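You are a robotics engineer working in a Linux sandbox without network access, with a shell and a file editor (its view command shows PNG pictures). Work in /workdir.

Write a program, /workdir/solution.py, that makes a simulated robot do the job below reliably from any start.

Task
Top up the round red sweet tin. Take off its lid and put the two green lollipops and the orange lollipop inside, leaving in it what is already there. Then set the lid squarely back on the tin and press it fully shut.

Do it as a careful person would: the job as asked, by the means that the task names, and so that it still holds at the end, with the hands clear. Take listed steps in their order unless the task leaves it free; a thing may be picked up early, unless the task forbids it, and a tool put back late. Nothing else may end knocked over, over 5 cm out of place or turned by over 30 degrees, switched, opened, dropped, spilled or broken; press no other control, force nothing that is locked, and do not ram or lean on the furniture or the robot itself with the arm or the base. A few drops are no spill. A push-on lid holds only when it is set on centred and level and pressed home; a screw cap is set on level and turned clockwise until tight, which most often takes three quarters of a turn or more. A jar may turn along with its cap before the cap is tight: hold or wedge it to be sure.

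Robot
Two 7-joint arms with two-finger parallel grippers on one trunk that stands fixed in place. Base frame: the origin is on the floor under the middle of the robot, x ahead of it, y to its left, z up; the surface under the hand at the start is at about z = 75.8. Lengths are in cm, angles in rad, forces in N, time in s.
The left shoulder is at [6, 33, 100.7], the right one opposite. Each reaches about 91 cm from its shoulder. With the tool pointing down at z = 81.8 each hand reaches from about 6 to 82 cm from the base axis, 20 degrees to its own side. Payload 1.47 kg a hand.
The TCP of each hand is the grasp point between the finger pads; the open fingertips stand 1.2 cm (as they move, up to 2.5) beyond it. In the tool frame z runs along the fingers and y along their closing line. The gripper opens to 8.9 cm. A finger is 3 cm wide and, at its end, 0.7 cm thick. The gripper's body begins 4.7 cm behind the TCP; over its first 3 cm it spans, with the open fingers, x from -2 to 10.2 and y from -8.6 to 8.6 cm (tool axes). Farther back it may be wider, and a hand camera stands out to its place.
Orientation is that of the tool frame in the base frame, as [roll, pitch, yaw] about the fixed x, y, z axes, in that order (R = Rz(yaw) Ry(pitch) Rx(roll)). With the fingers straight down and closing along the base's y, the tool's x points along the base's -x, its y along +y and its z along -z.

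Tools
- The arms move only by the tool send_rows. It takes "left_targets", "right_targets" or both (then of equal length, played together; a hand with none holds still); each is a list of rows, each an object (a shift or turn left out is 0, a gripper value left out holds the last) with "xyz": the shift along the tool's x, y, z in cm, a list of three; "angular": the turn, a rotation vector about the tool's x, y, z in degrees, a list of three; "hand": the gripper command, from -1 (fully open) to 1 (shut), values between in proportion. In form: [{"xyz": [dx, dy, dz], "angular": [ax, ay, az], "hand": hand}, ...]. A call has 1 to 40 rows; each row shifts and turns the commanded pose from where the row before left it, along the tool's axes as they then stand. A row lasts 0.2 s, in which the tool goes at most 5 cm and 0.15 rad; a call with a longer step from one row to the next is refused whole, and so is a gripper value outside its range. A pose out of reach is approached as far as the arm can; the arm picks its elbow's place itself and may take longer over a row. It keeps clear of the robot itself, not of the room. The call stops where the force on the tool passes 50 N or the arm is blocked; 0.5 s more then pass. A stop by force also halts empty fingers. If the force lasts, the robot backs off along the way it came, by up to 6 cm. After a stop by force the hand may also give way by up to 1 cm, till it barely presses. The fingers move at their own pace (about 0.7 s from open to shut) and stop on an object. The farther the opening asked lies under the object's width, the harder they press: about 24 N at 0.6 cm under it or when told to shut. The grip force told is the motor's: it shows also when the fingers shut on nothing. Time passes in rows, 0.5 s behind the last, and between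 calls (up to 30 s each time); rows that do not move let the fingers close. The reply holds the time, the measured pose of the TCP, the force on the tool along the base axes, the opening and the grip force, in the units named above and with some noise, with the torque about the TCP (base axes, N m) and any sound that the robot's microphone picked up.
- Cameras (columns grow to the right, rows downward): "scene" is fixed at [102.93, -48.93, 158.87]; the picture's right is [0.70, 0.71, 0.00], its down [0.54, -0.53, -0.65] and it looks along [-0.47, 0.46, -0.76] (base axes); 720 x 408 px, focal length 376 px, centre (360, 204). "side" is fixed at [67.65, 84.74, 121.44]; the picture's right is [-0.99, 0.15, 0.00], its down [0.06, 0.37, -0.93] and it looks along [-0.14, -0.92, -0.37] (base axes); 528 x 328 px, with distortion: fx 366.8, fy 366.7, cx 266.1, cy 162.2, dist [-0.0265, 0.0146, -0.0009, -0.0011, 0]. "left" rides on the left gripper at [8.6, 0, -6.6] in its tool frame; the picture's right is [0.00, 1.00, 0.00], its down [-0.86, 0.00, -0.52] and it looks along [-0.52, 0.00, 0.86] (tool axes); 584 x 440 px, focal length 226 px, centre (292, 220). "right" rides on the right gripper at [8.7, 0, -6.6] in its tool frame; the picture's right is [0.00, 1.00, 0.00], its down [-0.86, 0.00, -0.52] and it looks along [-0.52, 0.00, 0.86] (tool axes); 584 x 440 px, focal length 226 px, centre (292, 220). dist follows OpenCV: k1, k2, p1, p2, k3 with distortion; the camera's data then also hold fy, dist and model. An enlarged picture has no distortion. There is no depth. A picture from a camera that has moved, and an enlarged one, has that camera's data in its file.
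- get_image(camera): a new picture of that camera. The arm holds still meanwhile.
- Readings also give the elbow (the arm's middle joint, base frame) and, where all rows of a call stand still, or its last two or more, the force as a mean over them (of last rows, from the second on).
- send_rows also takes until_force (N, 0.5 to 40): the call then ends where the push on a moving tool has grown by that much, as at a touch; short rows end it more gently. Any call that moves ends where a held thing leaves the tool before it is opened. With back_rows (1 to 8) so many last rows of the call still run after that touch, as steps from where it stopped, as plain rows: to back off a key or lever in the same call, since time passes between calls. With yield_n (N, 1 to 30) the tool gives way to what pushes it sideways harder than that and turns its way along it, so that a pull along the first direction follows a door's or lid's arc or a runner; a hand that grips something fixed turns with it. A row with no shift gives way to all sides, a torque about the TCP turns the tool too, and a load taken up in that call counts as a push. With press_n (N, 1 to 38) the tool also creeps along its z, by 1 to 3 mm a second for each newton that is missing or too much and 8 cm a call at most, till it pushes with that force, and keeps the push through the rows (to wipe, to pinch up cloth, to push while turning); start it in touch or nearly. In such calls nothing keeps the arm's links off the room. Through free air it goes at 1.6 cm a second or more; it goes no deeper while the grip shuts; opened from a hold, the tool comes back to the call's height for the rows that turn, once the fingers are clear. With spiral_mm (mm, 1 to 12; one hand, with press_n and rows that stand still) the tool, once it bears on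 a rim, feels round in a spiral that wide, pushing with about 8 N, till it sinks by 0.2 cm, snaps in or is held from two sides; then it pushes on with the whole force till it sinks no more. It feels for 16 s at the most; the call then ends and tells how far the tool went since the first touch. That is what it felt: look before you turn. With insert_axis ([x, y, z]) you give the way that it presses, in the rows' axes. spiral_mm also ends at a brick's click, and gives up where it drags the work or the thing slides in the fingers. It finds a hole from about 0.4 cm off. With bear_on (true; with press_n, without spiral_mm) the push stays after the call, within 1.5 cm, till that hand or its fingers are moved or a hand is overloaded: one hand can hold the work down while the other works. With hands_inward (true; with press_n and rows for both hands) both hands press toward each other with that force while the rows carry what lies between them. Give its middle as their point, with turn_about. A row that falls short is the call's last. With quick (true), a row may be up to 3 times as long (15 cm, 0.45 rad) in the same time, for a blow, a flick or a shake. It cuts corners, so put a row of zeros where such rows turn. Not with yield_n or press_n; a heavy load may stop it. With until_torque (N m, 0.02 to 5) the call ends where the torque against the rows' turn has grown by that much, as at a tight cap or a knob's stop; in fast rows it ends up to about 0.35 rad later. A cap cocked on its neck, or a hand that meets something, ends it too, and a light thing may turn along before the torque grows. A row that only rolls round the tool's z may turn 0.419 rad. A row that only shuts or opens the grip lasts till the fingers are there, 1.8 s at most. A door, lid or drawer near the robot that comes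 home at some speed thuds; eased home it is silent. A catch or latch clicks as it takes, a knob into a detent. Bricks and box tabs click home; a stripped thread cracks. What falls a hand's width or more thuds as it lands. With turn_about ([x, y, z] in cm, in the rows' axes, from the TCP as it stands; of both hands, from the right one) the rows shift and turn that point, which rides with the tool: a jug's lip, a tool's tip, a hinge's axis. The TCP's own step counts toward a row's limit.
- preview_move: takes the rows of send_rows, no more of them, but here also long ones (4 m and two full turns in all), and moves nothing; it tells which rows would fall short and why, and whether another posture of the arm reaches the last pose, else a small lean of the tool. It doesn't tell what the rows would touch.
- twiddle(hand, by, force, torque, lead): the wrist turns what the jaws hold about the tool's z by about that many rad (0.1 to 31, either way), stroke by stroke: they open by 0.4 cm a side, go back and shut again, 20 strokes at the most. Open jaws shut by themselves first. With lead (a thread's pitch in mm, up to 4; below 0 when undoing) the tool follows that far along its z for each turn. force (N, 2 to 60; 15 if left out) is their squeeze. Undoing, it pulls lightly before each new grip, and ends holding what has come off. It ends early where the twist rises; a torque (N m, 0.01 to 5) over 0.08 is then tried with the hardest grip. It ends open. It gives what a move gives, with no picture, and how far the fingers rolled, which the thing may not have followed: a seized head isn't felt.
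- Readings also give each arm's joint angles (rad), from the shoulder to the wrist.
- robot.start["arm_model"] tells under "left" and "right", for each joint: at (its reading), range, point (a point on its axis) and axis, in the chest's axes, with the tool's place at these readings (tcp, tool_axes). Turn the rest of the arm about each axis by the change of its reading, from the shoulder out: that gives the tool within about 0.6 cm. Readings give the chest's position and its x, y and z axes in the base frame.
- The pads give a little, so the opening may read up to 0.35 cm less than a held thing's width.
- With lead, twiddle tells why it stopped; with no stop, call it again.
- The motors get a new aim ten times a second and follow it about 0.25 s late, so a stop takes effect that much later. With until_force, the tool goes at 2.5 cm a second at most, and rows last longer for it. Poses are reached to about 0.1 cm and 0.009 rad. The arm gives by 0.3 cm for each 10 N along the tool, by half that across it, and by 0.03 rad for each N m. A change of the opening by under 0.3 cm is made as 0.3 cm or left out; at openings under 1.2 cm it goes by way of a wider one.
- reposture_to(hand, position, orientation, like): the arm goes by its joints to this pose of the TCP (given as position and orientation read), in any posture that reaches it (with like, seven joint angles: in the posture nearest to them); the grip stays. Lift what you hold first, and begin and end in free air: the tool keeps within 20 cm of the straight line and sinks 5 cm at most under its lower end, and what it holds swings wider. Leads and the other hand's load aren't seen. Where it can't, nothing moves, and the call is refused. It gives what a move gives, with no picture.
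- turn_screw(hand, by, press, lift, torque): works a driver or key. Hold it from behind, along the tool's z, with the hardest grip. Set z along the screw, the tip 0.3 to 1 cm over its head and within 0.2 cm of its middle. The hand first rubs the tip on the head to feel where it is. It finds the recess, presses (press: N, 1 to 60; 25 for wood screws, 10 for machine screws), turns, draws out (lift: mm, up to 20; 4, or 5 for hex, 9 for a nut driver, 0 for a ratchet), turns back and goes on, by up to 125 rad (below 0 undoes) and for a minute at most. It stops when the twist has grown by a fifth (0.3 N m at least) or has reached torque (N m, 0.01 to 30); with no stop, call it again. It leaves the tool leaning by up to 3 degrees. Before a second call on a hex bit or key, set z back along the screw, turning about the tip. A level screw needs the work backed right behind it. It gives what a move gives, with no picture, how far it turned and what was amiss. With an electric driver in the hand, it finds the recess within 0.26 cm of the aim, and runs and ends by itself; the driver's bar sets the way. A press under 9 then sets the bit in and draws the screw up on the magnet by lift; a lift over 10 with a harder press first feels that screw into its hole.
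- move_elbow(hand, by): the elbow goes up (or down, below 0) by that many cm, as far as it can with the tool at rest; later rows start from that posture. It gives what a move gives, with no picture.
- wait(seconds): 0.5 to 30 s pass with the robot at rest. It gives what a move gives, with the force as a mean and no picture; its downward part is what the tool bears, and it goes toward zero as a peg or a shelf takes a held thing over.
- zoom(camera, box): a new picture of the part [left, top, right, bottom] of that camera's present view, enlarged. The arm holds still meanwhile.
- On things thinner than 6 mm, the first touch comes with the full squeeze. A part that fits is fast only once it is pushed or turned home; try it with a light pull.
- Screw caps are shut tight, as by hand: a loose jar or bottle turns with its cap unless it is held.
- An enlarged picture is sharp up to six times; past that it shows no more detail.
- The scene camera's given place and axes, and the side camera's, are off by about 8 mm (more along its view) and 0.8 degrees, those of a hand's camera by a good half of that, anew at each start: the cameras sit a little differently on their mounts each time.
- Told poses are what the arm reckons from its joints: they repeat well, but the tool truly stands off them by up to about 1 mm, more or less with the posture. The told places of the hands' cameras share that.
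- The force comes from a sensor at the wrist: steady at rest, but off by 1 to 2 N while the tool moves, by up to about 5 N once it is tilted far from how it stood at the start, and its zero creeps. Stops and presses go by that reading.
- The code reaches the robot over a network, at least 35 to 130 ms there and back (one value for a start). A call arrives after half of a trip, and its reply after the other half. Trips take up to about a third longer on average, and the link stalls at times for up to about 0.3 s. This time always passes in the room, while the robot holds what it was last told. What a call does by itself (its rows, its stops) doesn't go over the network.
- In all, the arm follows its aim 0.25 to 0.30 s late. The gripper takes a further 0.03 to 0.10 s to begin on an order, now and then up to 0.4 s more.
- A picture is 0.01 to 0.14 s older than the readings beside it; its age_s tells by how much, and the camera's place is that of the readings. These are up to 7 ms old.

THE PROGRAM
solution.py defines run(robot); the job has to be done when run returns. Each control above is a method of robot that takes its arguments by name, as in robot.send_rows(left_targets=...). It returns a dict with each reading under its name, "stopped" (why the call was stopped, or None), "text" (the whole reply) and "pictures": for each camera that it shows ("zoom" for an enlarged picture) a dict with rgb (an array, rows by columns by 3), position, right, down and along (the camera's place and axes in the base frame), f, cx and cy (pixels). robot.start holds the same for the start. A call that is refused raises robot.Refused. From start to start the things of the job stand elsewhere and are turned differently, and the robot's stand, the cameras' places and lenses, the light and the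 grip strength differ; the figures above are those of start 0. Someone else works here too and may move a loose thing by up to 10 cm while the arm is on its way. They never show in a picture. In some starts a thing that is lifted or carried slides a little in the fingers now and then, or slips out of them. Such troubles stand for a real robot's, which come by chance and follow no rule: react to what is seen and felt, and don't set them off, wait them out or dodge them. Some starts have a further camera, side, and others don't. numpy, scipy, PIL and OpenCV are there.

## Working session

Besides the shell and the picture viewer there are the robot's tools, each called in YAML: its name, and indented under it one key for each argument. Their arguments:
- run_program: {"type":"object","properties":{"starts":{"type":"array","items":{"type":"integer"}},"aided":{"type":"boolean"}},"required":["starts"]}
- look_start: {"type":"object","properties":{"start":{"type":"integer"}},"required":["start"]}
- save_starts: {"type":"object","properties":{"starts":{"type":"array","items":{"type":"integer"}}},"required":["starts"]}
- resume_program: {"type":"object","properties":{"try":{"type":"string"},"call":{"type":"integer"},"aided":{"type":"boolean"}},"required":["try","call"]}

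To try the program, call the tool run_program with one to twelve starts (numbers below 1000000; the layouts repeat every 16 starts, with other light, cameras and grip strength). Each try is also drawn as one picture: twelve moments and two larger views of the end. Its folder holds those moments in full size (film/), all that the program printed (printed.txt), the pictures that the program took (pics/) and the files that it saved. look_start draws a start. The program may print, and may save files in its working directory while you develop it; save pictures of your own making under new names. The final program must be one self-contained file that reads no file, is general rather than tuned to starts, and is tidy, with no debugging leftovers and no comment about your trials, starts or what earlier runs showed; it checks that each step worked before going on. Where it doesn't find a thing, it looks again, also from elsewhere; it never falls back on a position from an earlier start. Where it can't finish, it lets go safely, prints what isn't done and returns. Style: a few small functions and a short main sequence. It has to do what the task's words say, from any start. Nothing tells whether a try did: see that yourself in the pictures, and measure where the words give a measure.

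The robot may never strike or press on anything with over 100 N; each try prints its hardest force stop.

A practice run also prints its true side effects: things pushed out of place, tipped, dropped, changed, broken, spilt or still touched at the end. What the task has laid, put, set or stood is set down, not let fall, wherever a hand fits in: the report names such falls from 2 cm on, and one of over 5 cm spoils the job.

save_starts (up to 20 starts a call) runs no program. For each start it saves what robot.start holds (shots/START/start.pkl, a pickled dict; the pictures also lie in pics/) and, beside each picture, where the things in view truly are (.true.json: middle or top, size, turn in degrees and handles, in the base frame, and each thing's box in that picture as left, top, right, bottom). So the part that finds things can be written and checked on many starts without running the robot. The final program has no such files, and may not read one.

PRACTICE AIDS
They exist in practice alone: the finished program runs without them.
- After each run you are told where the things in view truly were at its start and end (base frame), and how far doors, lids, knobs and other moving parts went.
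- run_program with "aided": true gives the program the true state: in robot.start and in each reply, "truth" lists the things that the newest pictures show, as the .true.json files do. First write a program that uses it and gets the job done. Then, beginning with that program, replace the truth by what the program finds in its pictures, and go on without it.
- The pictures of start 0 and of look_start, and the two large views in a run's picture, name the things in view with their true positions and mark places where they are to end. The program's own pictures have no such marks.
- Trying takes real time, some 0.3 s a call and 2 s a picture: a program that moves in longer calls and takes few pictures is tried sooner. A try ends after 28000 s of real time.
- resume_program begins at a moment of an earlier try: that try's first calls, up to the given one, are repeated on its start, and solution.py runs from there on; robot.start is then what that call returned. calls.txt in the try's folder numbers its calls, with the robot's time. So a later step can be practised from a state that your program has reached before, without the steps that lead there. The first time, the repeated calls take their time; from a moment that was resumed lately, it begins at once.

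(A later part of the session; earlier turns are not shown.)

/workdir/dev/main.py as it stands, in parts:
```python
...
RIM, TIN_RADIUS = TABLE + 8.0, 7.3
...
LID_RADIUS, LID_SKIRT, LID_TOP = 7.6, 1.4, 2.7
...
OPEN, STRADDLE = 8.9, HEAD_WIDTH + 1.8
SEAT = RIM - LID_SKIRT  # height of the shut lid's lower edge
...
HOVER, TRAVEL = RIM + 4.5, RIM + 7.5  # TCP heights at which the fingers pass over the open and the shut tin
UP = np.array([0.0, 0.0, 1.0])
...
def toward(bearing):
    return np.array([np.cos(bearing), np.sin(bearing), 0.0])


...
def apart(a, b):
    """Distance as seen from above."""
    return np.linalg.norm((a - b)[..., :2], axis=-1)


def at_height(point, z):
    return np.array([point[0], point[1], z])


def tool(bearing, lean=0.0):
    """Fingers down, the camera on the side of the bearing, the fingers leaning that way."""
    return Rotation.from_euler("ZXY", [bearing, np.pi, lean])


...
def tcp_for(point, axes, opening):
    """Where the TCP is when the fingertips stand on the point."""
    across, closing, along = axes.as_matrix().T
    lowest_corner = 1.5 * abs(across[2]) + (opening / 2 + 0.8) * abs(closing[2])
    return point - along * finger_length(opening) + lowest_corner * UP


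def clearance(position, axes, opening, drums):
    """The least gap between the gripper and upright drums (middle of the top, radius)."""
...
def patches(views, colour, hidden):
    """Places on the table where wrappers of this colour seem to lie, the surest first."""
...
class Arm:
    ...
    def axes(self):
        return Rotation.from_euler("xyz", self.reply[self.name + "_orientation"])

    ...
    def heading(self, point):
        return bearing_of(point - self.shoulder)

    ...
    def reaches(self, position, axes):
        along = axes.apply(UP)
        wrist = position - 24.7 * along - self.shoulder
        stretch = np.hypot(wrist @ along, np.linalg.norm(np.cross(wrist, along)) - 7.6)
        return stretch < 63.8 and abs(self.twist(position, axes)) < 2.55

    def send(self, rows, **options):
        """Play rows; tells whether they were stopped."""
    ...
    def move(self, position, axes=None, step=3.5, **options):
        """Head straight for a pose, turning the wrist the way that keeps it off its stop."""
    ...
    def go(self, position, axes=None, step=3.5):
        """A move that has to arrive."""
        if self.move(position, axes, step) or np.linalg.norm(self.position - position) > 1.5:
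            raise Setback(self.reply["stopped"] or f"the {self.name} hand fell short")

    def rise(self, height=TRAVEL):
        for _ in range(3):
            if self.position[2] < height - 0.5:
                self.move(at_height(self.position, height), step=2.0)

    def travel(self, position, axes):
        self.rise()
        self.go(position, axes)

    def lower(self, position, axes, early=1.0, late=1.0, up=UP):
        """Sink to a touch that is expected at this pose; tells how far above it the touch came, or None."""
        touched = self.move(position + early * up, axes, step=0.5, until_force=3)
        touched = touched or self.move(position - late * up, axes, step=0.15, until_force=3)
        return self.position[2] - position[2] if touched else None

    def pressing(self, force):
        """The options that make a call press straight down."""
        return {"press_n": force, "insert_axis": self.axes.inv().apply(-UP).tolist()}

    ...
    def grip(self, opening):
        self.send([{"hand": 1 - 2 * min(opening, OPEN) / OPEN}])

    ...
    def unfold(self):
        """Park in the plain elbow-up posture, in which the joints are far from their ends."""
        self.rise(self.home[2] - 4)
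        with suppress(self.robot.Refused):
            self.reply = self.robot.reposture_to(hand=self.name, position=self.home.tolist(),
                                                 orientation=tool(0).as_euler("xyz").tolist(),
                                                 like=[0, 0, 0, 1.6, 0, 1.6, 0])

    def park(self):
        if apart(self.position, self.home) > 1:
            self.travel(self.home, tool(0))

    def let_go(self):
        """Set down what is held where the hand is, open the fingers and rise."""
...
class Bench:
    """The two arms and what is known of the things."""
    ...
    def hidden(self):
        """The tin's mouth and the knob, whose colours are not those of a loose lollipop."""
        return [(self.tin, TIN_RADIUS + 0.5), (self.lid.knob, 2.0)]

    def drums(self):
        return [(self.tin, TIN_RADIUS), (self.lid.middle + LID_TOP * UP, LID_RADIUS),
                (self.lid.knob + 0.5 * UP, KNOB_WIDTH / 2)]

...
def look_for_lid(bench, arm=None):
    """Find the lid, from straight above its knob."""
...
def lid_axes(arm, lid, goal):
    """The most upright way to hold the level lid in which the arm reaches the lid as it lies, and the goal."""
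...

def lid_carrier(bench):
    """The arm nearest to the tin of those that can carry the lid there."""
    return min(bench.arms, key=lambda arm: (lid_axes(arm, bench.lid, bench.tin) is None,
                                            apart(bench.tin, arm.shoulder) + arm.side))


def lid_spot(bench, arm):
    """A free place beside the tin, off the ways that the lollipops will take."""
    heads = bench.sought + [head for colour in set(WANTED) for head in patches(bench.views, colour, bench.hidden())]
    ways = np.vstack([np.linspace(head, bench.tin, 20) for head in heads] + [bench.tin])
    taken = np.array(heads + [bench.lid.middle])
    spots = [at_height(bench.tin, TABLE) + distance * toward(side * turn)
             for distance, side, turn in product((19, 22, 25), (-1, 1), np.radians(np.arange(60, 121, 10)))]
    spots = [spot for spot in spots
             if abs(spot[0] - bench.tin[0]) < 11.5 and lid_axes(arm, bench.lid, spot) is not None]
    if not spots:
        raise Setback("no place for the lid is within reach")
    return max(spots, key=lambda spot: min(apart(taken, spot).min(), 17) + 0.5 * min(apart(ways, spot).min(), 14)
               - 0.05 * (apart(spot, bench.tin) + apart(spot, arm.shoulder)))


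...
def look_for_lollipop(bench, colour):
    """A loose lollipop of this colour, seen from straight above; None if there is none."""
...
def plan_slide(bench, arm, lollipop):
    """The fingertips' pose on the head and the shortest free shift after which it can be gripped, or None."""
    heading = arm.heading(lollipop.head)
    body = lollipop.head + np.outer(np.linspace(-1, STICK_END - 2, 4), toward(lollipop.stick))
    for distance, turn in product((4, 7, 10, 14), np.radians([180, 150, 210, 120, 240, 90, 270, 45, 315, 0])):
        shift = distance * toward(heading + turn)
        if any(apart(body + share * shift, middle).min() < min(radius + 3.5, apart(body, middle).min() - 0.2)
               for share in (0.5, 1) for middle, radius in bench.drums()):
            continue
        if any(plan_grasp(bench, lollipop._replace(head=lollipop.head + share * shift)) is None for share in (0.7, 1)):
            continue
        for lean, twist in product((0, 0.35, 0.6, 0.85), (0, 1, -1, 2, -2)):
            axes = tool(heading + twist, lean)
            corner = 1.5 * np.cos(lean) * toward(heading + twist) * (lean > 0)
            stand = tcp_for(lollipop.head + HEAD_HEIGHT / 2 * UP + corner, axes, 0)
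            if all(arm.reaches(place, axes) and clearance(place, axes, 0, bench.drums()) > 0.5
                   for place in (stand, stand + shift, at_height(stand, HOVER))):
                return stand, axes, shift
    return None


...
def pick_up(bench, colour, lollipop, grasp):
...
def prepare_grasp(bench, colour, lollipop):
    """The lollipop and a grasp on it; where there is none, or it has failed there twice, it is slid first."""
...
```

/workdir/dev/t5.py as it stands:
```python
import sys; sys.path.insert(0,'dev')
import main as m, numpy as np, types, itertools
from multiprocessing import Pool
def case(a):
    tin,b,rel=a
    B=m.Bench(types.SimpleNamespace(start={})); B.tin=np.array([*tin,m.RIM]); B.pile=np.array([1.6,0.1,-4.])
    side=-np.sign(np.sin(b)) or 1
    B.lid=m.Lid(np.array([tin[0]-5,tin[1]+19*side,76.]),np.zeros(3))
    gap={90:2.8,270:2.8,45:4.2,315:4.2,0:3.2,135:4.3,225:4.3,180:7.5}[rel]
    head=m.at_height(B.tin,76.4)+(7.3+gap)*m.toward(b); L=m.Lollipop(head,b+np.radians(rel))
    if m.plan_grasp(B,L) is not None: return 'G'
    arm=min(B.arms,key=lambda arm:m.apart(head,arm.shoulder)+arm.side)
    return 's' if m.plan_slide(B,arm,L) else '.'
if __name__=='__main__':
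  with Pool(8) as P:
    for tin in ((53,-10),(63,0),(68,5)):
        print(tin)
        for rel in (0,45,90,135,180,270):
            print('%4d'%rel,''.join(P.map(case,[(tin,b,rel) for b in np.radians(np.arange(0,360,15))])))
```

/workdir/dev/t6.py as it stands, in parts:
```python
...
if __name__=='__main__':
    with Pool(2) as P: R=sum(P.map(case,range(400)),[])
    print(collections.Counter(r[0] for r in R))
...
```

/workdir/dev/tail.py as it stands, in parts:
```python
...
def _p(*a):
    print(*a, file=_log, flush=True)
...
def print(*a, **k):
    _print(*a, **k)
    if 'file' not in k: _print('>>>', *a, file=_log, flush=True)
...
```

View /workdir/dev/o.png

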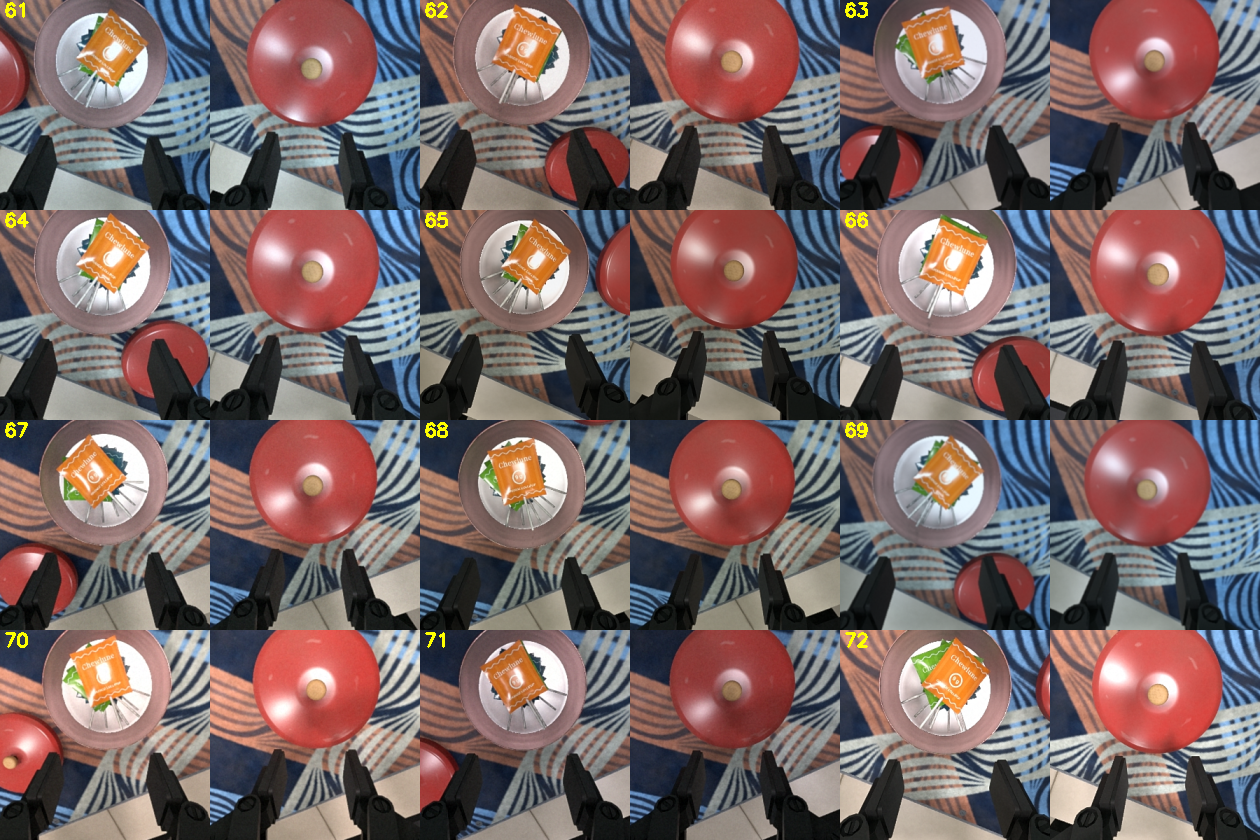

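```bash
cd /workdir; python - <<'E'
s=open('dev/main.py').read()
def rep(a,b):
    global s
    assert s.count(a)==1,(a,s.count(a)); s=s.replace(a,b)
rep("product((4, 7, 10, 14), np.radians(","product((4, 7, 10, 14, 18, 23), np.radians(")
rep("for share in (0.5, 1) for middle","for share in (0.25, 0.5, 0.75, 1) for middle")
open('dev/main.py','w').write(s)
E
sed -i 's/range(400)/range(1000)/' dev/t6.py; python dev/t6.py | grep -v '^lidclose'; python dev/t5.py
```

```text
Counter({'G0': 2796, 'G1': 2366, 's1': 355, 's0': 202, 'lidclose': 71, 'NONE1': 5, 'NONE0': 2})
NONE1 [[68.0, 5.0], [76.2, 22.9], -1.6, [64.2, 26.7]]
NONE0 [[68.0, 10.0], [76.2, -3.5], 0.1, [58.5, -6.5]]
NONE1 [[68.0, 10.0], [84.2, -4.3], 0.1, [58.5, -6.5]]
NONE1 [[68.0, 5.0], [91.1, 24.1], -1.5, [57.0, 24.1]]
NONE0 [[68.0, 10.0], [77.8, -8.5], 0.7, [58.5, -6.5]]
NONE1 [[68.0, 10.0], [71.3, -1.9], 0.7, [58.5, -6.5]]
NONE1 [[68.0, -5.0], [89.3, 3.7], 1.3, [58.5, -21.5]]
(53, -10)
   0 GGGGGGGGGGGGGGGGGGGGGGGG
  45 ssssssssssssssssssssssss
  90 .ss..ssssssssssssssssss.
 135 ssssssssssssssssssssssss
 180 GGGGGGGGGGGGGGGGGGGGGGGG
 270 sss..ssssssssssssssssss.
(63, 0)
   0 ..sGGGGGGGGGGGGGGGGGGGs.
  45 .sssssssssssssssssssssss
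  90 ...sssssssssssssssssss..
 135 .sssssssssssssssssssssss
 180 sGGGGGGGGGGGGGGGGGGGGGGG
 270 ...sssssssssssssssssss..
(68, 5)
   0 ...sGGGGGGGGGGGGGGGGsss.
  45 ..sssssssssssssssssssss.
  90 ...sssssssssssssssssss..
 135 ..ssssssssssssssssssss..
 180 sssGGGGGGGGGGGGGGGGGssss
 270 ...sssssssssssssssssss..
```

```bash
cd /workdir; cat > dev/scr.py <<'E'

# ---- development: lay the lollipops out anew before the program begins
import os as _os
_S = int(_os.getcwd().split('start')[-1])
_real = _run
def _scramble(robot):
    rng = np.random.default_rng(_S); b = Bench(robot)
    for arm in b.arms: arm.unfold()
    look_for_lid(b); b.tin = at_height(b.lid.middle, RIM); b.pile = np.array([1.6, 0.1, -4.])
    todo = [('green', p) for p in patches(b.views, 'green', b.hidden())[:2]] + [('orange', patches(b.views, 'orange', b.hidden())[0])]
    places = [p for _, p in todo]
    for i, ((colour, p), (lo, hi)) in enumerate(zip(todo, (((-18, 2), (12, 36)), ((-5, 15), (26, 38)), ((-16, -38), (14, 0))))):
        try:
            b.sought = [p]; l = look_for_lollipop(b, colour); l, g = prepare_grasp(b, colour, l); pick_up(b, colour, l, g); arm = g.arm
            for _ in range(3000):
                h = at_height(b.tin, 76.4) + [*rng.uniform(lo, hi), 0]; st = rng.uniform(-np.pi, np.pi)
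                if i == 1 and _S % 2: h = places[0] + rng.uniform(8, 11) * toward(rng.uniform(0, 6.3))
                spin = Rotation.from_rotvec((st - l.stick) * UP); pos = h + spin.apply(g.position - l.head); ax = spin * g.axes
                body = h + np.outer([-2, 0, 3, 5, 7.5], toward(st))
                if (apart(body, b.tin).min() > 10.5 and h[0] > b.tin[0] - 18 and h[1] < b.tin[1] + 40 and all(apart(body, q).min() > 7.8 for k, q in enumerate(places) if k != i)
                        and arm.reaches(pos, ax) and arm.reaches(at_height(pos, TRAVEL), ax) and clearance(pos, ax, 7, b.drums()) > 1): break
            arm.travel(at_height(pos, TRAVEL), ax); arm.go(pos + 1.5 * UP, ax, step=1.5); arm.lower(pos, ax); arm.grip(6.6); arm.rise(); places[i] = h
            print('laid', colour, np.round(h[:2]).tolist(), round(np.degrees(st)))
        except Exception as e:
            print('laying failed:', str(e)[:60])
            for arm in b.arms: arm.let_go()
    for arm in b.arms: arm.park(); arm.grip(OPEN)
    robot.start = b.arms[-1].reply
def _run(robot):
    _scramble(robot); _p('==== real program'); _real(robot)
E
cat dev/main.py dev/tail.py dev/scr.py > solution.py; python -c "import ast;ast.parse(open('solution.py').read())"
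```

```text
(no output)
```

run_program:
  starts: [60001,60002,60003,60005,60006,60007,60008,60009,60011,60012,60013,60015]

```text
start 60001: the program ran to its end; ended at 374 s after 202 calls; force stops 0; side effects: none; picture: runs/035_start60001/film.png
truly, at the start (base frame, cm): sweet tin middle [63.0, 0.0, 80.0], turned -90.0 degrees; lollipop middle [58.6, 31.8, 76.4], turned -87.0 degrees; lollipop middle [73.3, 36.7, 76.4], turned 9.0 degrees; lollipop middle [53.5, -37.4, 76.4], turned -31.0 degrees; lid middle [63.0, 0.0, 84.8], turned -90.0 degrees
truly, at the end (base frame, cm): sweet tin middle [63.0, 0.0, 80.0], turned -90.0 degrees; lollipop middle [63.0, 0.1, 81.6], turned -161.0 degrees; lollipop middle [63.2, 0.0, 80.8], turned -162.0 degrees; lollipop middle [62.9, 0.4, 82.4], turned 168.0 degrees; lollipop gift pack middle [47.2, -70.8, 90.0], turned -5.0 degrees; lollipop gift pack middle [47.2, -70.5, 86.0], turned 180.0 degrees; lollipop gift pack middle [47.2, -70.1, 82.0], turned -10.0 degrees
laying failed: the lollipop was missed
laid green [68.0, 30.0] -123
laid orange [75.0, -36.0] 86
Done: the lollipops are in and the lid is shut.

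start 60002: the program ran to its end; ended at 392 s after 218 calls; force stops 0; side effects: none; picture: runs/035_start60002/film.png
truly, at the start (base frame, cm): sweet tin middle [53.0, -10.0, 80.0], turned -90.0 degrees; lollipop middle [43.4, 27.5, 76.4], turned -122.0 degrees; lollipop middle [77.6, 9.2, 76.4], turned -118.0 degrees; lollipop middle [53.6, -45.1, 76.4], turned -106.0 degrees; lid middle [53.0, -10.0, 84.8], turned -90.0 degrees
truly, at the end (base frame, cm): sweet tin middle [53.0, -9.9, 80.0], turned -90.0 degrees; lollipop middle [53.1, -9.9, 80.8], turned -179.0 degrees; lollipop middle [53.1, -9.7, 81.6], turned -180.0 degrees; lollipop middle [52.8, -9.8, 82.4], turned -180.0 degrees; lid middle [53.0, -9.9, 84.8], turned -89.0 degrees; lollipop middle [53.2, -8.7, 80.0], turned 140.0 degrees; lollipop middle [53.3, -11.4, 79.2], turned -135.0 degrees; lollipop middle [52.8, -9.3, 78.4], turned 160.0 degrees; lollipop middle [52.9, -10.8, 77.6], turned -155.0 degrees
laid green [55.0, 23.0] -63
laid green [73.0, 14.0] -80
laid orange [58.0, -31.0] -156
Done: the lollipops are in and the lid is shut.

start 60003: the program ran to its end; ended at 384 s after 221 calls; force stops 0; side effects: none; picture: runs/035_start60003/film.png
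truly, at the start (base frame, cm): sweet tin middle [68.0, 5.0, 80.0], turned -90.0 degrees; lollipop middle [50.8, 42.4, 76.4], turned -64.0 degrees; lollipop middle [77.0, 26.4, 76.4], turned -90.0 degrees; lollipop middle [61.9, -19.6, 76.4], turned 147.0 degrees; lid middle [68.0, 5.0, 84.8], turned -90.0 degrees
truly, at the end (base frame, cm): sweet tin middle [68.0, 5.0, 80.0], turned -90.0 degrees; lollipop middle [68.0, 4.7, 80.8], turned -161.0 degrees; lollipop middle [68.1, 4.7, 81.6], turned -162.0 degrees; lollipop middle [67.5, 4.7, 82.4], turned -176.0 degrees; lollipop gift pack middle [52.2, -65.8, 90.0], turned -5.0 degrees; lollipop gift pack middle [52.2, -65.5, 86.0], turned 180.0 degrees; lollipop gift pack middle [52.2, -65.1, 82.0], turned -10.0 degrees; lollipop gift pack middle [52.2, -65.0, 78.0], turned 180.0 degrees; lid middle [68.0, 5.0, 84.9], turned -90.0 degrees
laid green [68.0, 34.0] -11
laid green [62.0, 43.0] 21
laid orange [54.0, -29.0] 127
Done: the lollipops are in and the lid is shut.

start 60005: the program ran to its end; ended at 424 s after 229 calls; force stops 0; side effects: none; picture: runs/035_start60005/film.png
truly, at the start (base frame, cm): sweet tin middle [58.0, 0.0, 80.0], turned -90.0 degrees; lollipop middle [45.8, 6.6, 76.4], turned -85.0 degrees; lollipop middle [68.8, 21.6, 76.4], turned -93.0 degrees; lollipop middle [63.5, -32.7, 76.4], turned -20.0 degrees; lid middle [58.0, 0.0, 84.8], turned -90.0 degrees
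truly, at the end (base frame, cm): sweet tin middle [58.1, 0.0, 80.0], turned -90.0 degrees; lollipop middle [57.9, 0.2, 81.6], turned -174.0 degrees; lollipop middle [57.8, -0.1, 80.8], turned -172.0 degrees; lollipop middle [58.0, 0.3, 82.4], turned 172.0 degrees; lollipop gift pack middle [42.2, -70.8, 90.0], turned -5.0 degrees; lollipop gift pack middle [42.2, -70.5, 86.0], turned 180.0 degrees; lollipop gift pack middle [69.2, -66.0, 98.0], turned 10.0 degrees; lollipop gift pack middle [42.2, -70.1, 82.0], turned -10.0 degrees; lid middle [58.1, 0.0, 84.8], turned -90.0 degrees; lollipop gift pack middle [69.2, -66.5, 94.0], turned 178.0 degrees
laid green [51.0, 34.0] -141
laid green [43.0, 30.0] 133
laid orange [55.0, -28.0] 129
Setback: the lollipop is not in the hand
Done: the lollipops are in and the lid is shut.

start 60006: the program ran to its end; ended at 393 s after 223 calls; force stops 0; side effects: none; picture: runs/035_start60006/film.png
truly, at the start (base frame, cm): sweet tin middle [53.0, 10.0, 80.0], turned -90.0 degrees; lollipop middle [35.4, 21.3, 76.4], turned 97.0 degrees; lollipop middle [80.8, 32.8, 76.4], turned -45.0 degrees; lollipop middle [54.5, -24.2, 76.4], turned 6.0 degrees; lid middle [53.0, 10.0, 84.8], turned -90.0 degrees
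truly, at the end (base frame, cm): sweet tin middle [53.0, 10.0, 80.0], turned -90.0 degrees; lollipop middle [53.0, 9.9, 80.8], turned 179.0 degrees; lollipop middle [52.6, 9.9, 81.6], turned 179.0 degrees; lollipop middle [52.7, 10.2, 82.4], turned -179.0 degrees; lollipop gift pack middle [37.2, -60.8, 90.0], turned -5.0 degrees; lollipop gift pack middle [64.2, -56.0, 98.0], turned 10.0 degrees; lollipop gift pack middle [37.2, -60.5, 86.0], turned 180.0 degrees; lollipop gift pack middle [64.2, -56.5, 94.0], turned 178.0 degrees; lid middle [53.0, 10.0, 84.8], turned -90.0 degrees; lollipop gift pack middle [37.2, -60.1, 82.0], turned -10.0 degrees; lollipop gift pack middle [64.2, -57.4, 90.0], turned 5.0 degrees; lollipop gift pack middle [64.2, -57.7, 86.0], turned -170.0 degrees; lollipop gift pack middle [37.2, -60.0, 78.0], turned 180.0 degrees; lollipop gift pack middle [63.4, -57.8, 82.0], turned 170.0 degrees; lollipop gift pack middle [62.8, -58.9, 78.0], turned 180.0 degrees
laid green [54.0, 29.0] -67
laid green [69.0, 47.0] 125
laid orange [55.0, -8.0] -77
Done: the lollipops are in and the lid is shut.

start 60007: the program ran to its end; ended at 384 s after 216 calls; force stops 0; side effects: none; picture: runs/035_start60007/film.png
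truly, at the start (base frame, cm): sweet tin middle [58.0, 5.0, 80.0], turned -90.0 degrees; lollipop middle [41.5, 15.4, 76.4], turned -176.0 degrees; lollipop middle [71.3, 28.1, 76.4], turned 156.0 degrees; lollipop middle [47.1, -23.4, 76.4], turned -48.0 degrees; lid middle [58.0, 5.0, 84.8], turned -90.0 degrees
truly, at the end (base frame, cm): sweet tin middle [58.1, 5.1, 80.0], turned -90.0 degrees; lollipop middle [57.7, 5.2, 81.6], turned -177.0 degrees; lollipop middle [57.8, 5.0, 80.8], turned -176.0 degrees; lollipop middle [57.9, 5.2, 82.4], turned -176.0 degrees; lollipop gift pack middle [42.2, -65.8, 90.0], turned -5.0 degrees; lollipop gift pack middle [42.2, -65.5, 86.0], turned 180.0 degrees; lollipop gift pack middle [69.2, -61.0, 98.0], turned 10.0 degrees; lollipop gift pack middle [42.2, -65.1, 82.0], turned -10.0 degrees; lid middle [58.1, 5.1, 84.8], turned -91.0 degrees; lollipop gift pack middle [69.2, -61.5, 94.0], turned 178.0 degrees; lollipop gift pack middle [42.2, -65.0, 78.0], turned 180.0 degrees; lollipop gift pack middle [69.2, -62.4, 90.0], turned 5.0 degrees; lollipop gift pack middle [69.2, -62.7, 86.0], turned -170.0 degrees
laying failed: the right hand fell short
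laid green [49.0, 24.0] 157
laying failed: the lollipop was missed
Setback: the lollipop was missed
Done: the lollipops are in and the lid is shut.

start 60008: the program ran to its end; ended at 368 s after 208 calls; force stops 0; side effects: none; picture: runs/035_start60008/film.png
truly, at the start (base frame, cm): sweet tin middle [63.0, -5.0, 80.0], turned -90.0 degrees; lollipop middle [57.9, 29.2, 76.4], turned -21.0 degrees; lollipop middle [81.3, 29.0, 76.4], turned 20.0 degrees; lollipop middle [57.8, -32.4, 76.4], turned 66.0 degrees; lid middle [63.0, -5.0, 84.8], turned -90.0 degrees
truly, at the end (base frame, cm): sweet tin middle [63.0, -5.0, 80.0], turned -90.0 degrees; lollipop middle [63.0, -5.0, 80.8], turned -176.0 degrees; lollipop middle [62.7, -5.0, 81.6], turned -177.0 degrees; lollipop middle [62.6, -4.8, 82.4], turned -178.0 degrees; lid middle [63.0, -5.0, 84.8], turned -90.0 degrees; lollipop gift pack middle [47.2, -75.8, 90.0], turned -5.0 degrees
laid green [45.0, 16.0] -81
laid green [67.0, 25.0] 70
laid orange [55.0, -29.0] -121
Done: the lollipops are in and the lid is shut.

start 60009: the program ran to its end; ended at 373 s after 211 calls; force stops 0; side effects: none; picture: runs/035_start60009/film.png
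truly, at the start (base frame, cm): sweet tin middle [58.0, 5.0, 80.0], turned -90.0 degrees; lollipop middle [49.6, 28.0, 76.4], turned -178.0 degrees; lollipop middle [65.7, 35.0, 76.4], turned 2.0 degrees; lollipop middle [49.6, -34.5, 76.4], turned 73.0 degrees; lid middle [58.0, 5.0, 84.8], turned -90.0 degrees
truly, at the end (base frame, cm): sweet tin middle [58.1, 4.9, 80.0], turned -90.0 degrees; lollipop middle [58.3, 4.8, 80.8], turned -162.0 degrees; lollipop middle [58.2, 4.8, 81.6], turned -162.0 degrees; lollipop middle [57.8, 4.7, 82.4], turned -177.0 degrees; lollipop gift pack middle [42.2, -65.8, 90.0], turned -5.0 degrees; lollipop gift pack middle [42.2, -65.5, 86.0], turned 180.0 degrees; lollipop gift pack middle [42.2, -65.1, 82.0], turned -10.0 degrees; lollipop gift pack middle [69.2, -61.0, 98.0], turned 10.0 degrees; lid middle [58.1, 4.9, 84.8], turned -89.0 degrees; lollipop gift pack middle [69.2, -61.5, 94.0], turned 178.0 degrees; lollipop gift pack middle [42.2, -65.0, 78.0], turned 180.0 degrees; lollipop gift pack middle [69.2, -62.4, 90.0], turned 5.0 degrees; lollipop gift pack middle [69.2, -62.7, 86.0], turned -170.0 degrees
laying failed: the lollipop was missed
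laid green [55.0, 29.0] -76
laid orange [47.0, -9.0] -82
Done: the lollipops are in and the lid is shut.

start 60011: the program ran to its end; ended at 366 s after 204 calls; force stops 0; side effects: none; picture: runs/035_start60011/film.png
truly, at the start (base frame, cm): sweet tin middle [63.0, 0.0, 80.0], turned -90.0 degrees; lollipop middle [48.2, 2.5, 76.4], turned 52.0 degrees; lollipop middle [66.6, 34.4, 76.4], turned 149.0 degrees; lollipop middle [59.4, -38.1, 76.4], turned 33.0 degrees; lid middle [63.0, 0.0, 84.8], turned -90.0 degrees
truly, at the end (base frame, cm): sweet tin middle [63.1, 0.0, 80.0], turned -90.0 degrees; lollipop middle [63.2, -0.1, 80.8], turned -173.0 degrees; lollipop middle [62.7, -0.3, 81.5], turned -174.0 degrees; lollipop middle [63.0, 0.1, 82.4], turned 172.0 degrees; lollipop gift pack middle [47.2, -70.8, 90.0], turned -5.0 degrees; lollipop gift pack middle [47.2, -70.5, 86.0], turned -180.0 degrees; lollipop gift pack middle [47.2, -70.1, 82.0], turned -10.0 degrees
laid green [46.0, 36.0] -73
laying failed: the lollipop was missed
laid orange [55.0, -23.0] 116
Done: the lollipops are in and the lid is shut.

start 60012: the program ran to its end; ended at 392 s after 239 calls; force stops 0; side effects: none; picture: runs/035_start60012/film.png
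truly, at the start (base frame, cm): sweet tin middle [58.0, 0.0, 80.0], turned -90.0 degrees; lollipop middle [58.3, 15.0, 76.4], turned -35.0 degrees; lollipop middle [70.8, 37.4, 76.4], turned 167.0 degrees; lollipop middle [45.0, -34.8, 76.4], turned -27.0 degrees; lid middle [58.0, 0.0, 84.8], turned -90.0 degrees
truly, at the end (base frame, cm): sweet tin middle [58.0, 0.0, 80.0], turned -90.0 degrees; lollipop middle [57.8, 0.1, 81.6], turned -173.0 degrees; lollipop middle [57.7, -0.1, 80.8], turned -173.0 degrees; lollipop middle [57.9, 0.2, 82.4], turned 171.0 degrees; lollipop gift pack middle [42.2, -70.8, 90.0], turned -5.0 degrees; lollipop gift pack middle [42.2, -70.5, 86.0], turned 180.0 degrees; lollipop gift pack middle [69.2, -66.0, 98.0], turned 10.0 degrees; lollipop gift pack middle [42.2, -70.1, 82.0], turned -10.0 degrees; lid middle [58.0, 0.0, 84.8], turned -91.0 degrees; lollipop gift pack middle [69.2, -66.5, 94.0], turned 178.0 degrees
laying failed: stopped in row 6 (left hand): the held thing left the tool; 
laid green [67.0, 24.0] 141
laid orange [68.0, -27.0] -7
Setback: the lollipop was missed
Setback: stopped in row 5 (right hand): the held thing left the tool; the commanded pose is now the measured one
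Done: the lollipops are in and the lid is shut.

start 60013: the program ran to its end; ended at 406 s after 224 calls; force stops 0; side effects: none; picture: runs/035_start60013/film.png
truly, at the start (base frame, cm): sweet tin middle [63.0, -5.0, 80.0], turned -90.0 degrees; lollipop middle [75.5, 29.3, 76.4], turned 42.0 degrees; lollipop middle [80.5, 15.4, 76.4], turned 108.0 degrees; lollipop middle [48.4, -38.6, 76.4], turned 45.0 degrees; lid middle [63.0, -5.0, 84.8], turned -90.0 degrees
truly, at the end (base frame, cm): sweet tin middle [63.0, -5.0, 80.0], turned -90.0 degrees; lollipop middle [63.1, -4.9, 81.6], turned -177.0 degrees; lollipop middle [62.8, -5.1, 80.8], turned -176.0 degrees; lollipop middle [63.0, -5.0, 82.4], turned 168.0 degrees; lid middle [63.0, -5.0, 84.8], turned -90.0 degrees; lollipop gift pack middle [47.2, -75.8, 90.0], turned -5.0 degrees
laid green [62.0, 29.0] 92
laid green [71.0, 34.0] -33
laid orange [51.0, -33.0] -25
Done: the lollipops are in and the lid is shut.

start 60015: the program ran to its end; ended at 357 s after 199 calls; force stops 0; side effects: none; picture: runs/035_start60015/film.png
truly, at the start (base frame, cm): sweet tin middle [58.0, 5.0, 80.0], turned -90.0 degrees; lollipop middle [61.4, 42.3, 76.4], turned -170.0 degrees; lollipop middle [69.2, 26.8, 76.4], turned -114.0 degrees; lollipop middle [42.3, -17.2, 76.4], turned 19.0 degrees; lid middle [58.0, 5.0, 84.8], turned -90.0 degrees
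truly, at the end (base frame, cm): sweet tin middle [58.0, 5.0, 80.0], turned -90.0 degrees; lollipop middle [57.7, 5.0, 80.8], turned -180.0 degrees; lollipop middle [58.3, 5.1, 81.6], turned -166.0 degrees; lollipop middle [57.9, 5.0, 82.4], turned 180.0 degrees; lollipop gift pack middle [42.2, -65.8, 90.0], turned -5.0 degrees; lollipop gift pack middle [42.2, -65.5, 86.0], turned 180.0 degrees; lollipop gift pack middle [69.2, -61.0, 98.0], turned 10.0 degrees; lollipop gift pack middle [42.2, -65.1, 82.0], turned -10.0 degrees; lid middle [58.0, 5.0, 84.8], turned -90.0 degrees; lollipop gift pack middle [69.2, -61.5, 94.0], turned 178.0 degrees; lollipop gift pack middle [42.2, -65.0, 78.0], turned 180.0 degrees; lollipop gift pack middle [69.2, -62.4, 90.0], turned 5.0 degrees; lollipop gift pack middle [69.2, -62.7, 86.0], turned -170.0 degrees
laid green [46.0, 24.0] -8
laid green [41.0, 16.0] -173
laying failed: the fingers did not get down beside the lollipop
Done: the lollipops are in and the lid is shut.
```

```bash
cd /workdir; grep -E 'seat_lid<|press_lid' runs/035_start60003/log.txt | cut -c1-140; grep find_resting runs/035_start60003/log.txt | tail -1; echo; for d in runs/034_start6[1-7] runs/035_start6001*; do echo $d $(grep -E '^[0-9]+ press_lid_home' $d/log.txt | sed -E 's/.*, ([0-9.]+)\] Fz ([0-9.]+) w [0-9.]+ +(.*)/z\1 F\2 \3;/'); done; echo; grep -B8 -A2 -m1 'laying failed' runs/035_start60007/log.txt | cut -c1-250; grep -h 'short by' runs/03[45]_*/log.txt | awk '$4>2.0' | cut -c1-110
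```

```text
212 seat_lid<close_tin l [67.33, 5.44, 88.85] Fz -0.4 w 2.16  
213 grip<press_lid_home l [67.34, 5.45, 88.86] Fz 1.0 w 3.33  
214 press_lid_home<close_tin l [67.43, 5.45, 88.21] Fz 14.3 w 3.39  ['heard: snap']
215 press_lid_home<close_tin l [67.44, 5.43, 88.19] Fz 22.1 w 3.47  
216 grip<press_lid_home l [67.43, 5.43, 88.21] Fz 1.1 w 4.51  
   = find_resting_lid (0.85, ([68.06, 4.93, 82.66], [0.0, 0.0, 0.0]))

runs/034_start61 z87.73 F15.7 ['heard: snap']; z87.72 F21.7 ;
runs/034_start62 z87.68 F16.0 ['heard: snap']; z87.65 F21.3 ;
runs/034_start63 z87.64 F14.5 ['heard: snap']; z87.68 F23.4 ;
runs/034_start64 z87.67 F15.9 ['heard: snap']; z87.68 F22.5 ;
runs/034_start65 z87.71 F15.6 ['heard: snap']; z87.72 F22.3 ;
runs/034_start66 z87.65 F15.0 ['heard: snap']; z87.59 F21.2 ;
runs/034_start67 z87.78 F15.7 ['heard: snap']; z87.76 F22.1 ;
runs/035_start60011 z87.7 F15.3 ['heard: snap']; z87.72 F21.8 ;
runs/035_start60012 z87.7 F14.9 ['heard: snap']; z87.69 F22.3 ;
runs/035_start60013 z87.64 F16.3 ['heard: snap']; z87.63 F22.6 ;
runs/035_start60015 z87.69 F15.0 ['heard: snap']; z87.67 F21.5 ;

27 lower<pick_up r [43.64, 15.55, 79.03] Fz 0.3 w 7.41  
28 lower<pick_up r [43.67, 15.54, 77.8] Fz 0.5 w 7.41 TOUCH 
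29 pick_up<_scramble r [43.61, 15.52, 78.28] Fz 0.1 w 7.41  
30 grip<pick_up r [43.58, 15.49, 78.28] Fz 0.2 w 5.62  
31 pick_up<_scramble r [43.58, 15.55, 87.28] Fz -0.1 w 5.62  
32 rise<travel r [43.61, 15.51, 91.54] Fz -0.1 w 5.62  
33 travel<_scramble r [43.19, 21.39, 91.45] Fz 0.1 w 5.62  ['right hand out of reach, approached as far as the arm can: row 3 (row 3: the arm would meet the other arm; sho']
   !! short by 2.09 cm 0.03 rad [0.595, 0.819, 0.649, 1.136, -0.473, 1.332, -1.897]
>>> laying failed: the right hand fell short
34 let_go<_scramble r [43.21, 21.35, 81.46] Fz 0.2 w 5.62  
35 let_go<_scramble r [43.16, 21.37, 78.26] Fz 0.3 w 5.62 TOUCH 
   !! short by 2.09 cm 0.03 rad [0.595, 0.819, 0.649, 1.136, -0.473, 1.332, -1.897]
   !! short by 4.91 cm 0.00 rad [3.056, -1.351, -1.604, 1.051, -1.36, 1.655, 1.084]
   !! short by 4.03 cm 0.00 rad [3.061, -1.339, -1.599, 1.037, -1.353, 1.667, 1.077]
   !! short by 3.15 cm 0.00 rad [3.063, -1.325, -1.593, 1.026, -1.344, 1.681, 1.08]
```

View /workdir/runs/035_start60003/film.png

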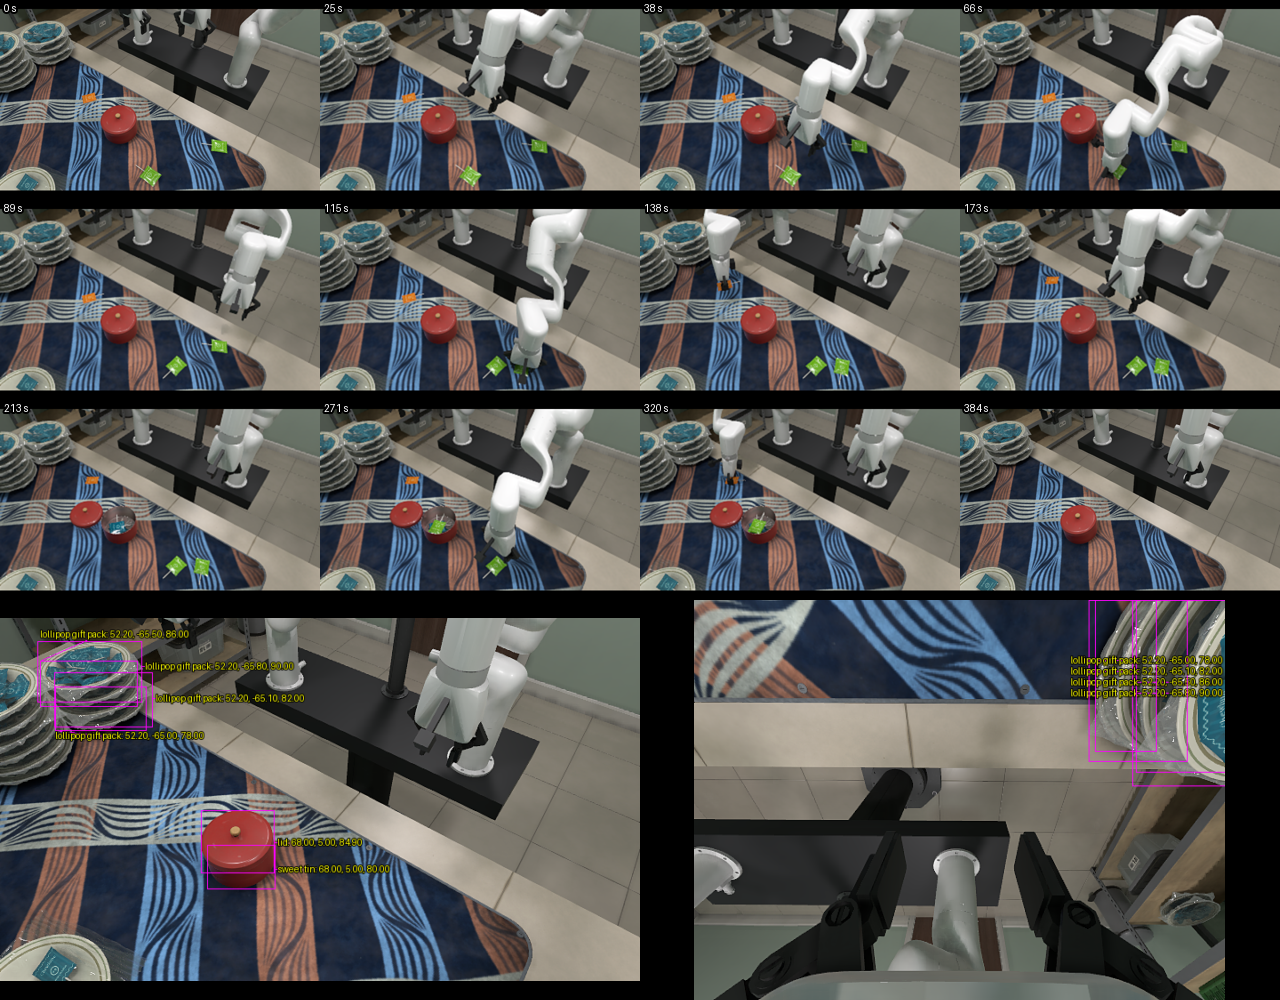

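```bash
cd /workdir; cat > dev/res2.py <<'E'

def _run(robot):
    b = Bench(robot); arm = b.arms[1]
    def tell(what):
        t = robot._r.get_image(camera="scene").get("truth")
        print(what, arm.position, np.round(arm.axes.as_euler("ZXY"), 2), [x for x in t if "lid" in str(x)[:60]])
    tell("as found")
    for force in (30, 38):
        arm.send([{}] * 6, **arm.pressing(force)); tell(force)
    arm.grip(4.5); arm.move(arm.position + 1.0 * UP, step=0.5)
    up = tool(arm.heading(arm.position)); stand = tcp_for(np.array([68.0, 5.0, SEAT + LID_TOP]), up, 3.4)
    arm.go(stand + UP, up, step=1); arm.grip(3.4); arm.lower(stand, up); arm.send([{}] * 6, **arm.pressing(22)); tell("upright")
    arm.grip(4.5); arm.rise(); arm.park(); tell("end")
E
cat dev/main.py dev/tail.py dev/res2.py > solution.py; sed -n 213,217p runs/035_start60003/calls.txt
```

```text
213 372.3 s send_rows
214 374.1 s send_rows
215 375.8 s send_rows
216 377.6 s send_rows
217 378.6 s send_rows
```

resume_program:
  try: "035_start60003"
  call: 215
  aided: true

```text
start 60003: the program ran to its end; ended at 395 s after 18 calls; force stops 0; side effects: none; picture: runs/036_start60003/film.png
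truly, at the start (base frame, cm): sweet tin middle [68.0, 5.0, 80.0], turned -90.0 degrees; lollipop middle [50.8, 42.4, 76.4], turned -64.0 degrees; lollipop middle [77.0, 26.4, 76.4], turned -90.0 degrees; lollipop middle [61.9, -19.6, 76.4], turned 147.0 degrees; lid middle [68.0, 5.0, 84.8], turned -90.0 degrees
truly, at the end (base frame, cm): sweet tin middle [68.2, 4.9, 80.0], turned -90.0 degrees; lollipop middle [68.2, 4.7, 80.8], turned -161.0 degrees; lollipop middle [68.2, 4.7, 81.6], turned -162.0 degrees; lollipop middle [67.7, 4.6, 82.4], turned -176.0 degrees; lollipop gift pack middle [52.2, -65.8, 90.0], turned -5.0 degrees; lollipop gift pack middle [52.2, -65.5, 86.0], turned 180.0 degrees; lollipop gift pack middle [52.2, -65.1, 82.0], turned -10.0 degrees; lollipop gift pack middle [52.2, -65.0, 78.0], turned 180.0 degrees; lid middle [68.2, 4.9, 84.9], turned -90.0 degrees
as found [67.42  5.43 88.19] [ 2.52 -0.   -2.68] [{'name': 'lid', 'centre': [68.0, 5.0, 84.9], 'size': [15.2, 15.2, 4.4], 'yaw': -90.0, 'tilt': 0, 'foot_top_z': [82.7, 87.1], 'handles': [[68.0, 5.0, 86.7]]}]
30 [67.45  5.4  88.17] [ 2.52 -0.   -2.68] [{'name': 'lid', 'centre': [68.1, 4.9, 84.9], 'size': [15.2, 15.2, 4.4], 'yaw': -90.0, 'tilt': 0, 'foot_top_z': [82.7, 87.1], 'handles': [[68.1, 4.9, 86.7]]}]
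38 [67.61  5.27 88.24] [ 2.52 -0.   -2.68] [{'name': 'lid', 'centre': [68.2, 4.9, 84.9], 'size': [15.2, 15.2, 4.4], 'yaw': -90.0, 'tilt': 0, 'foot_top_z': [82.7, 87.1], 'handles': [[68.2, 4.9, 86.7]]}]
upright [68.    4.97 87.81] [ 2.72  0.   -3.14] [{'name': 'lid', 'centre': [68.2, 4.9, 84.9], 'size': [15.2, 15.2, 4.4], 'yaw': -90.0, 'tilt': 0, 'foot_top_z': [82.7, 87.1], 'handles': [[68.2, 4.9, 86.7]]}]
end [ 41.82  33.98 105.91] [-3.14  0.    3.14] [{'name': 'lid', 'centre': [68.2, 4.9, 84.9], 'size': [15.2, 15.2, 4.4], 'yaw': -90.0, 'tilt': 0, 'foot_top_z': [82.7, 87.1], 'handles': [[68.2, 4.9, 86.7]]}]
```

```bash
cd /workdir; python - <<'E'
s=open('dev/main.py').read()
i=s.index('def lid_carrier'); j=s.index('def lid_spot')
s=s[:i]+'''def lid_carrier(bench):
    """The arm that carries the lid to the tin most nearly upright; of two alike, the one nearer to the tin."""
    def drawback(arm):
        axes = lid_axes(arm, bench.lid, bench.tin)
        return 1 if axes is None else round(axes.apply(UP)[2], 2), apart(bench.tin, arm.shoulder) + arm.side

    return min(bench.arms, key=drawback)


'''+s[j:]
open('dev/main.py','w').write(s)
E
cat dev/main.py dev/tail.py > solution.py; python -c "import ast;ast.parse(open('solution.py').read())"; cp dev/main.py dev/main_v7.py
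```

```text
(no output)
```

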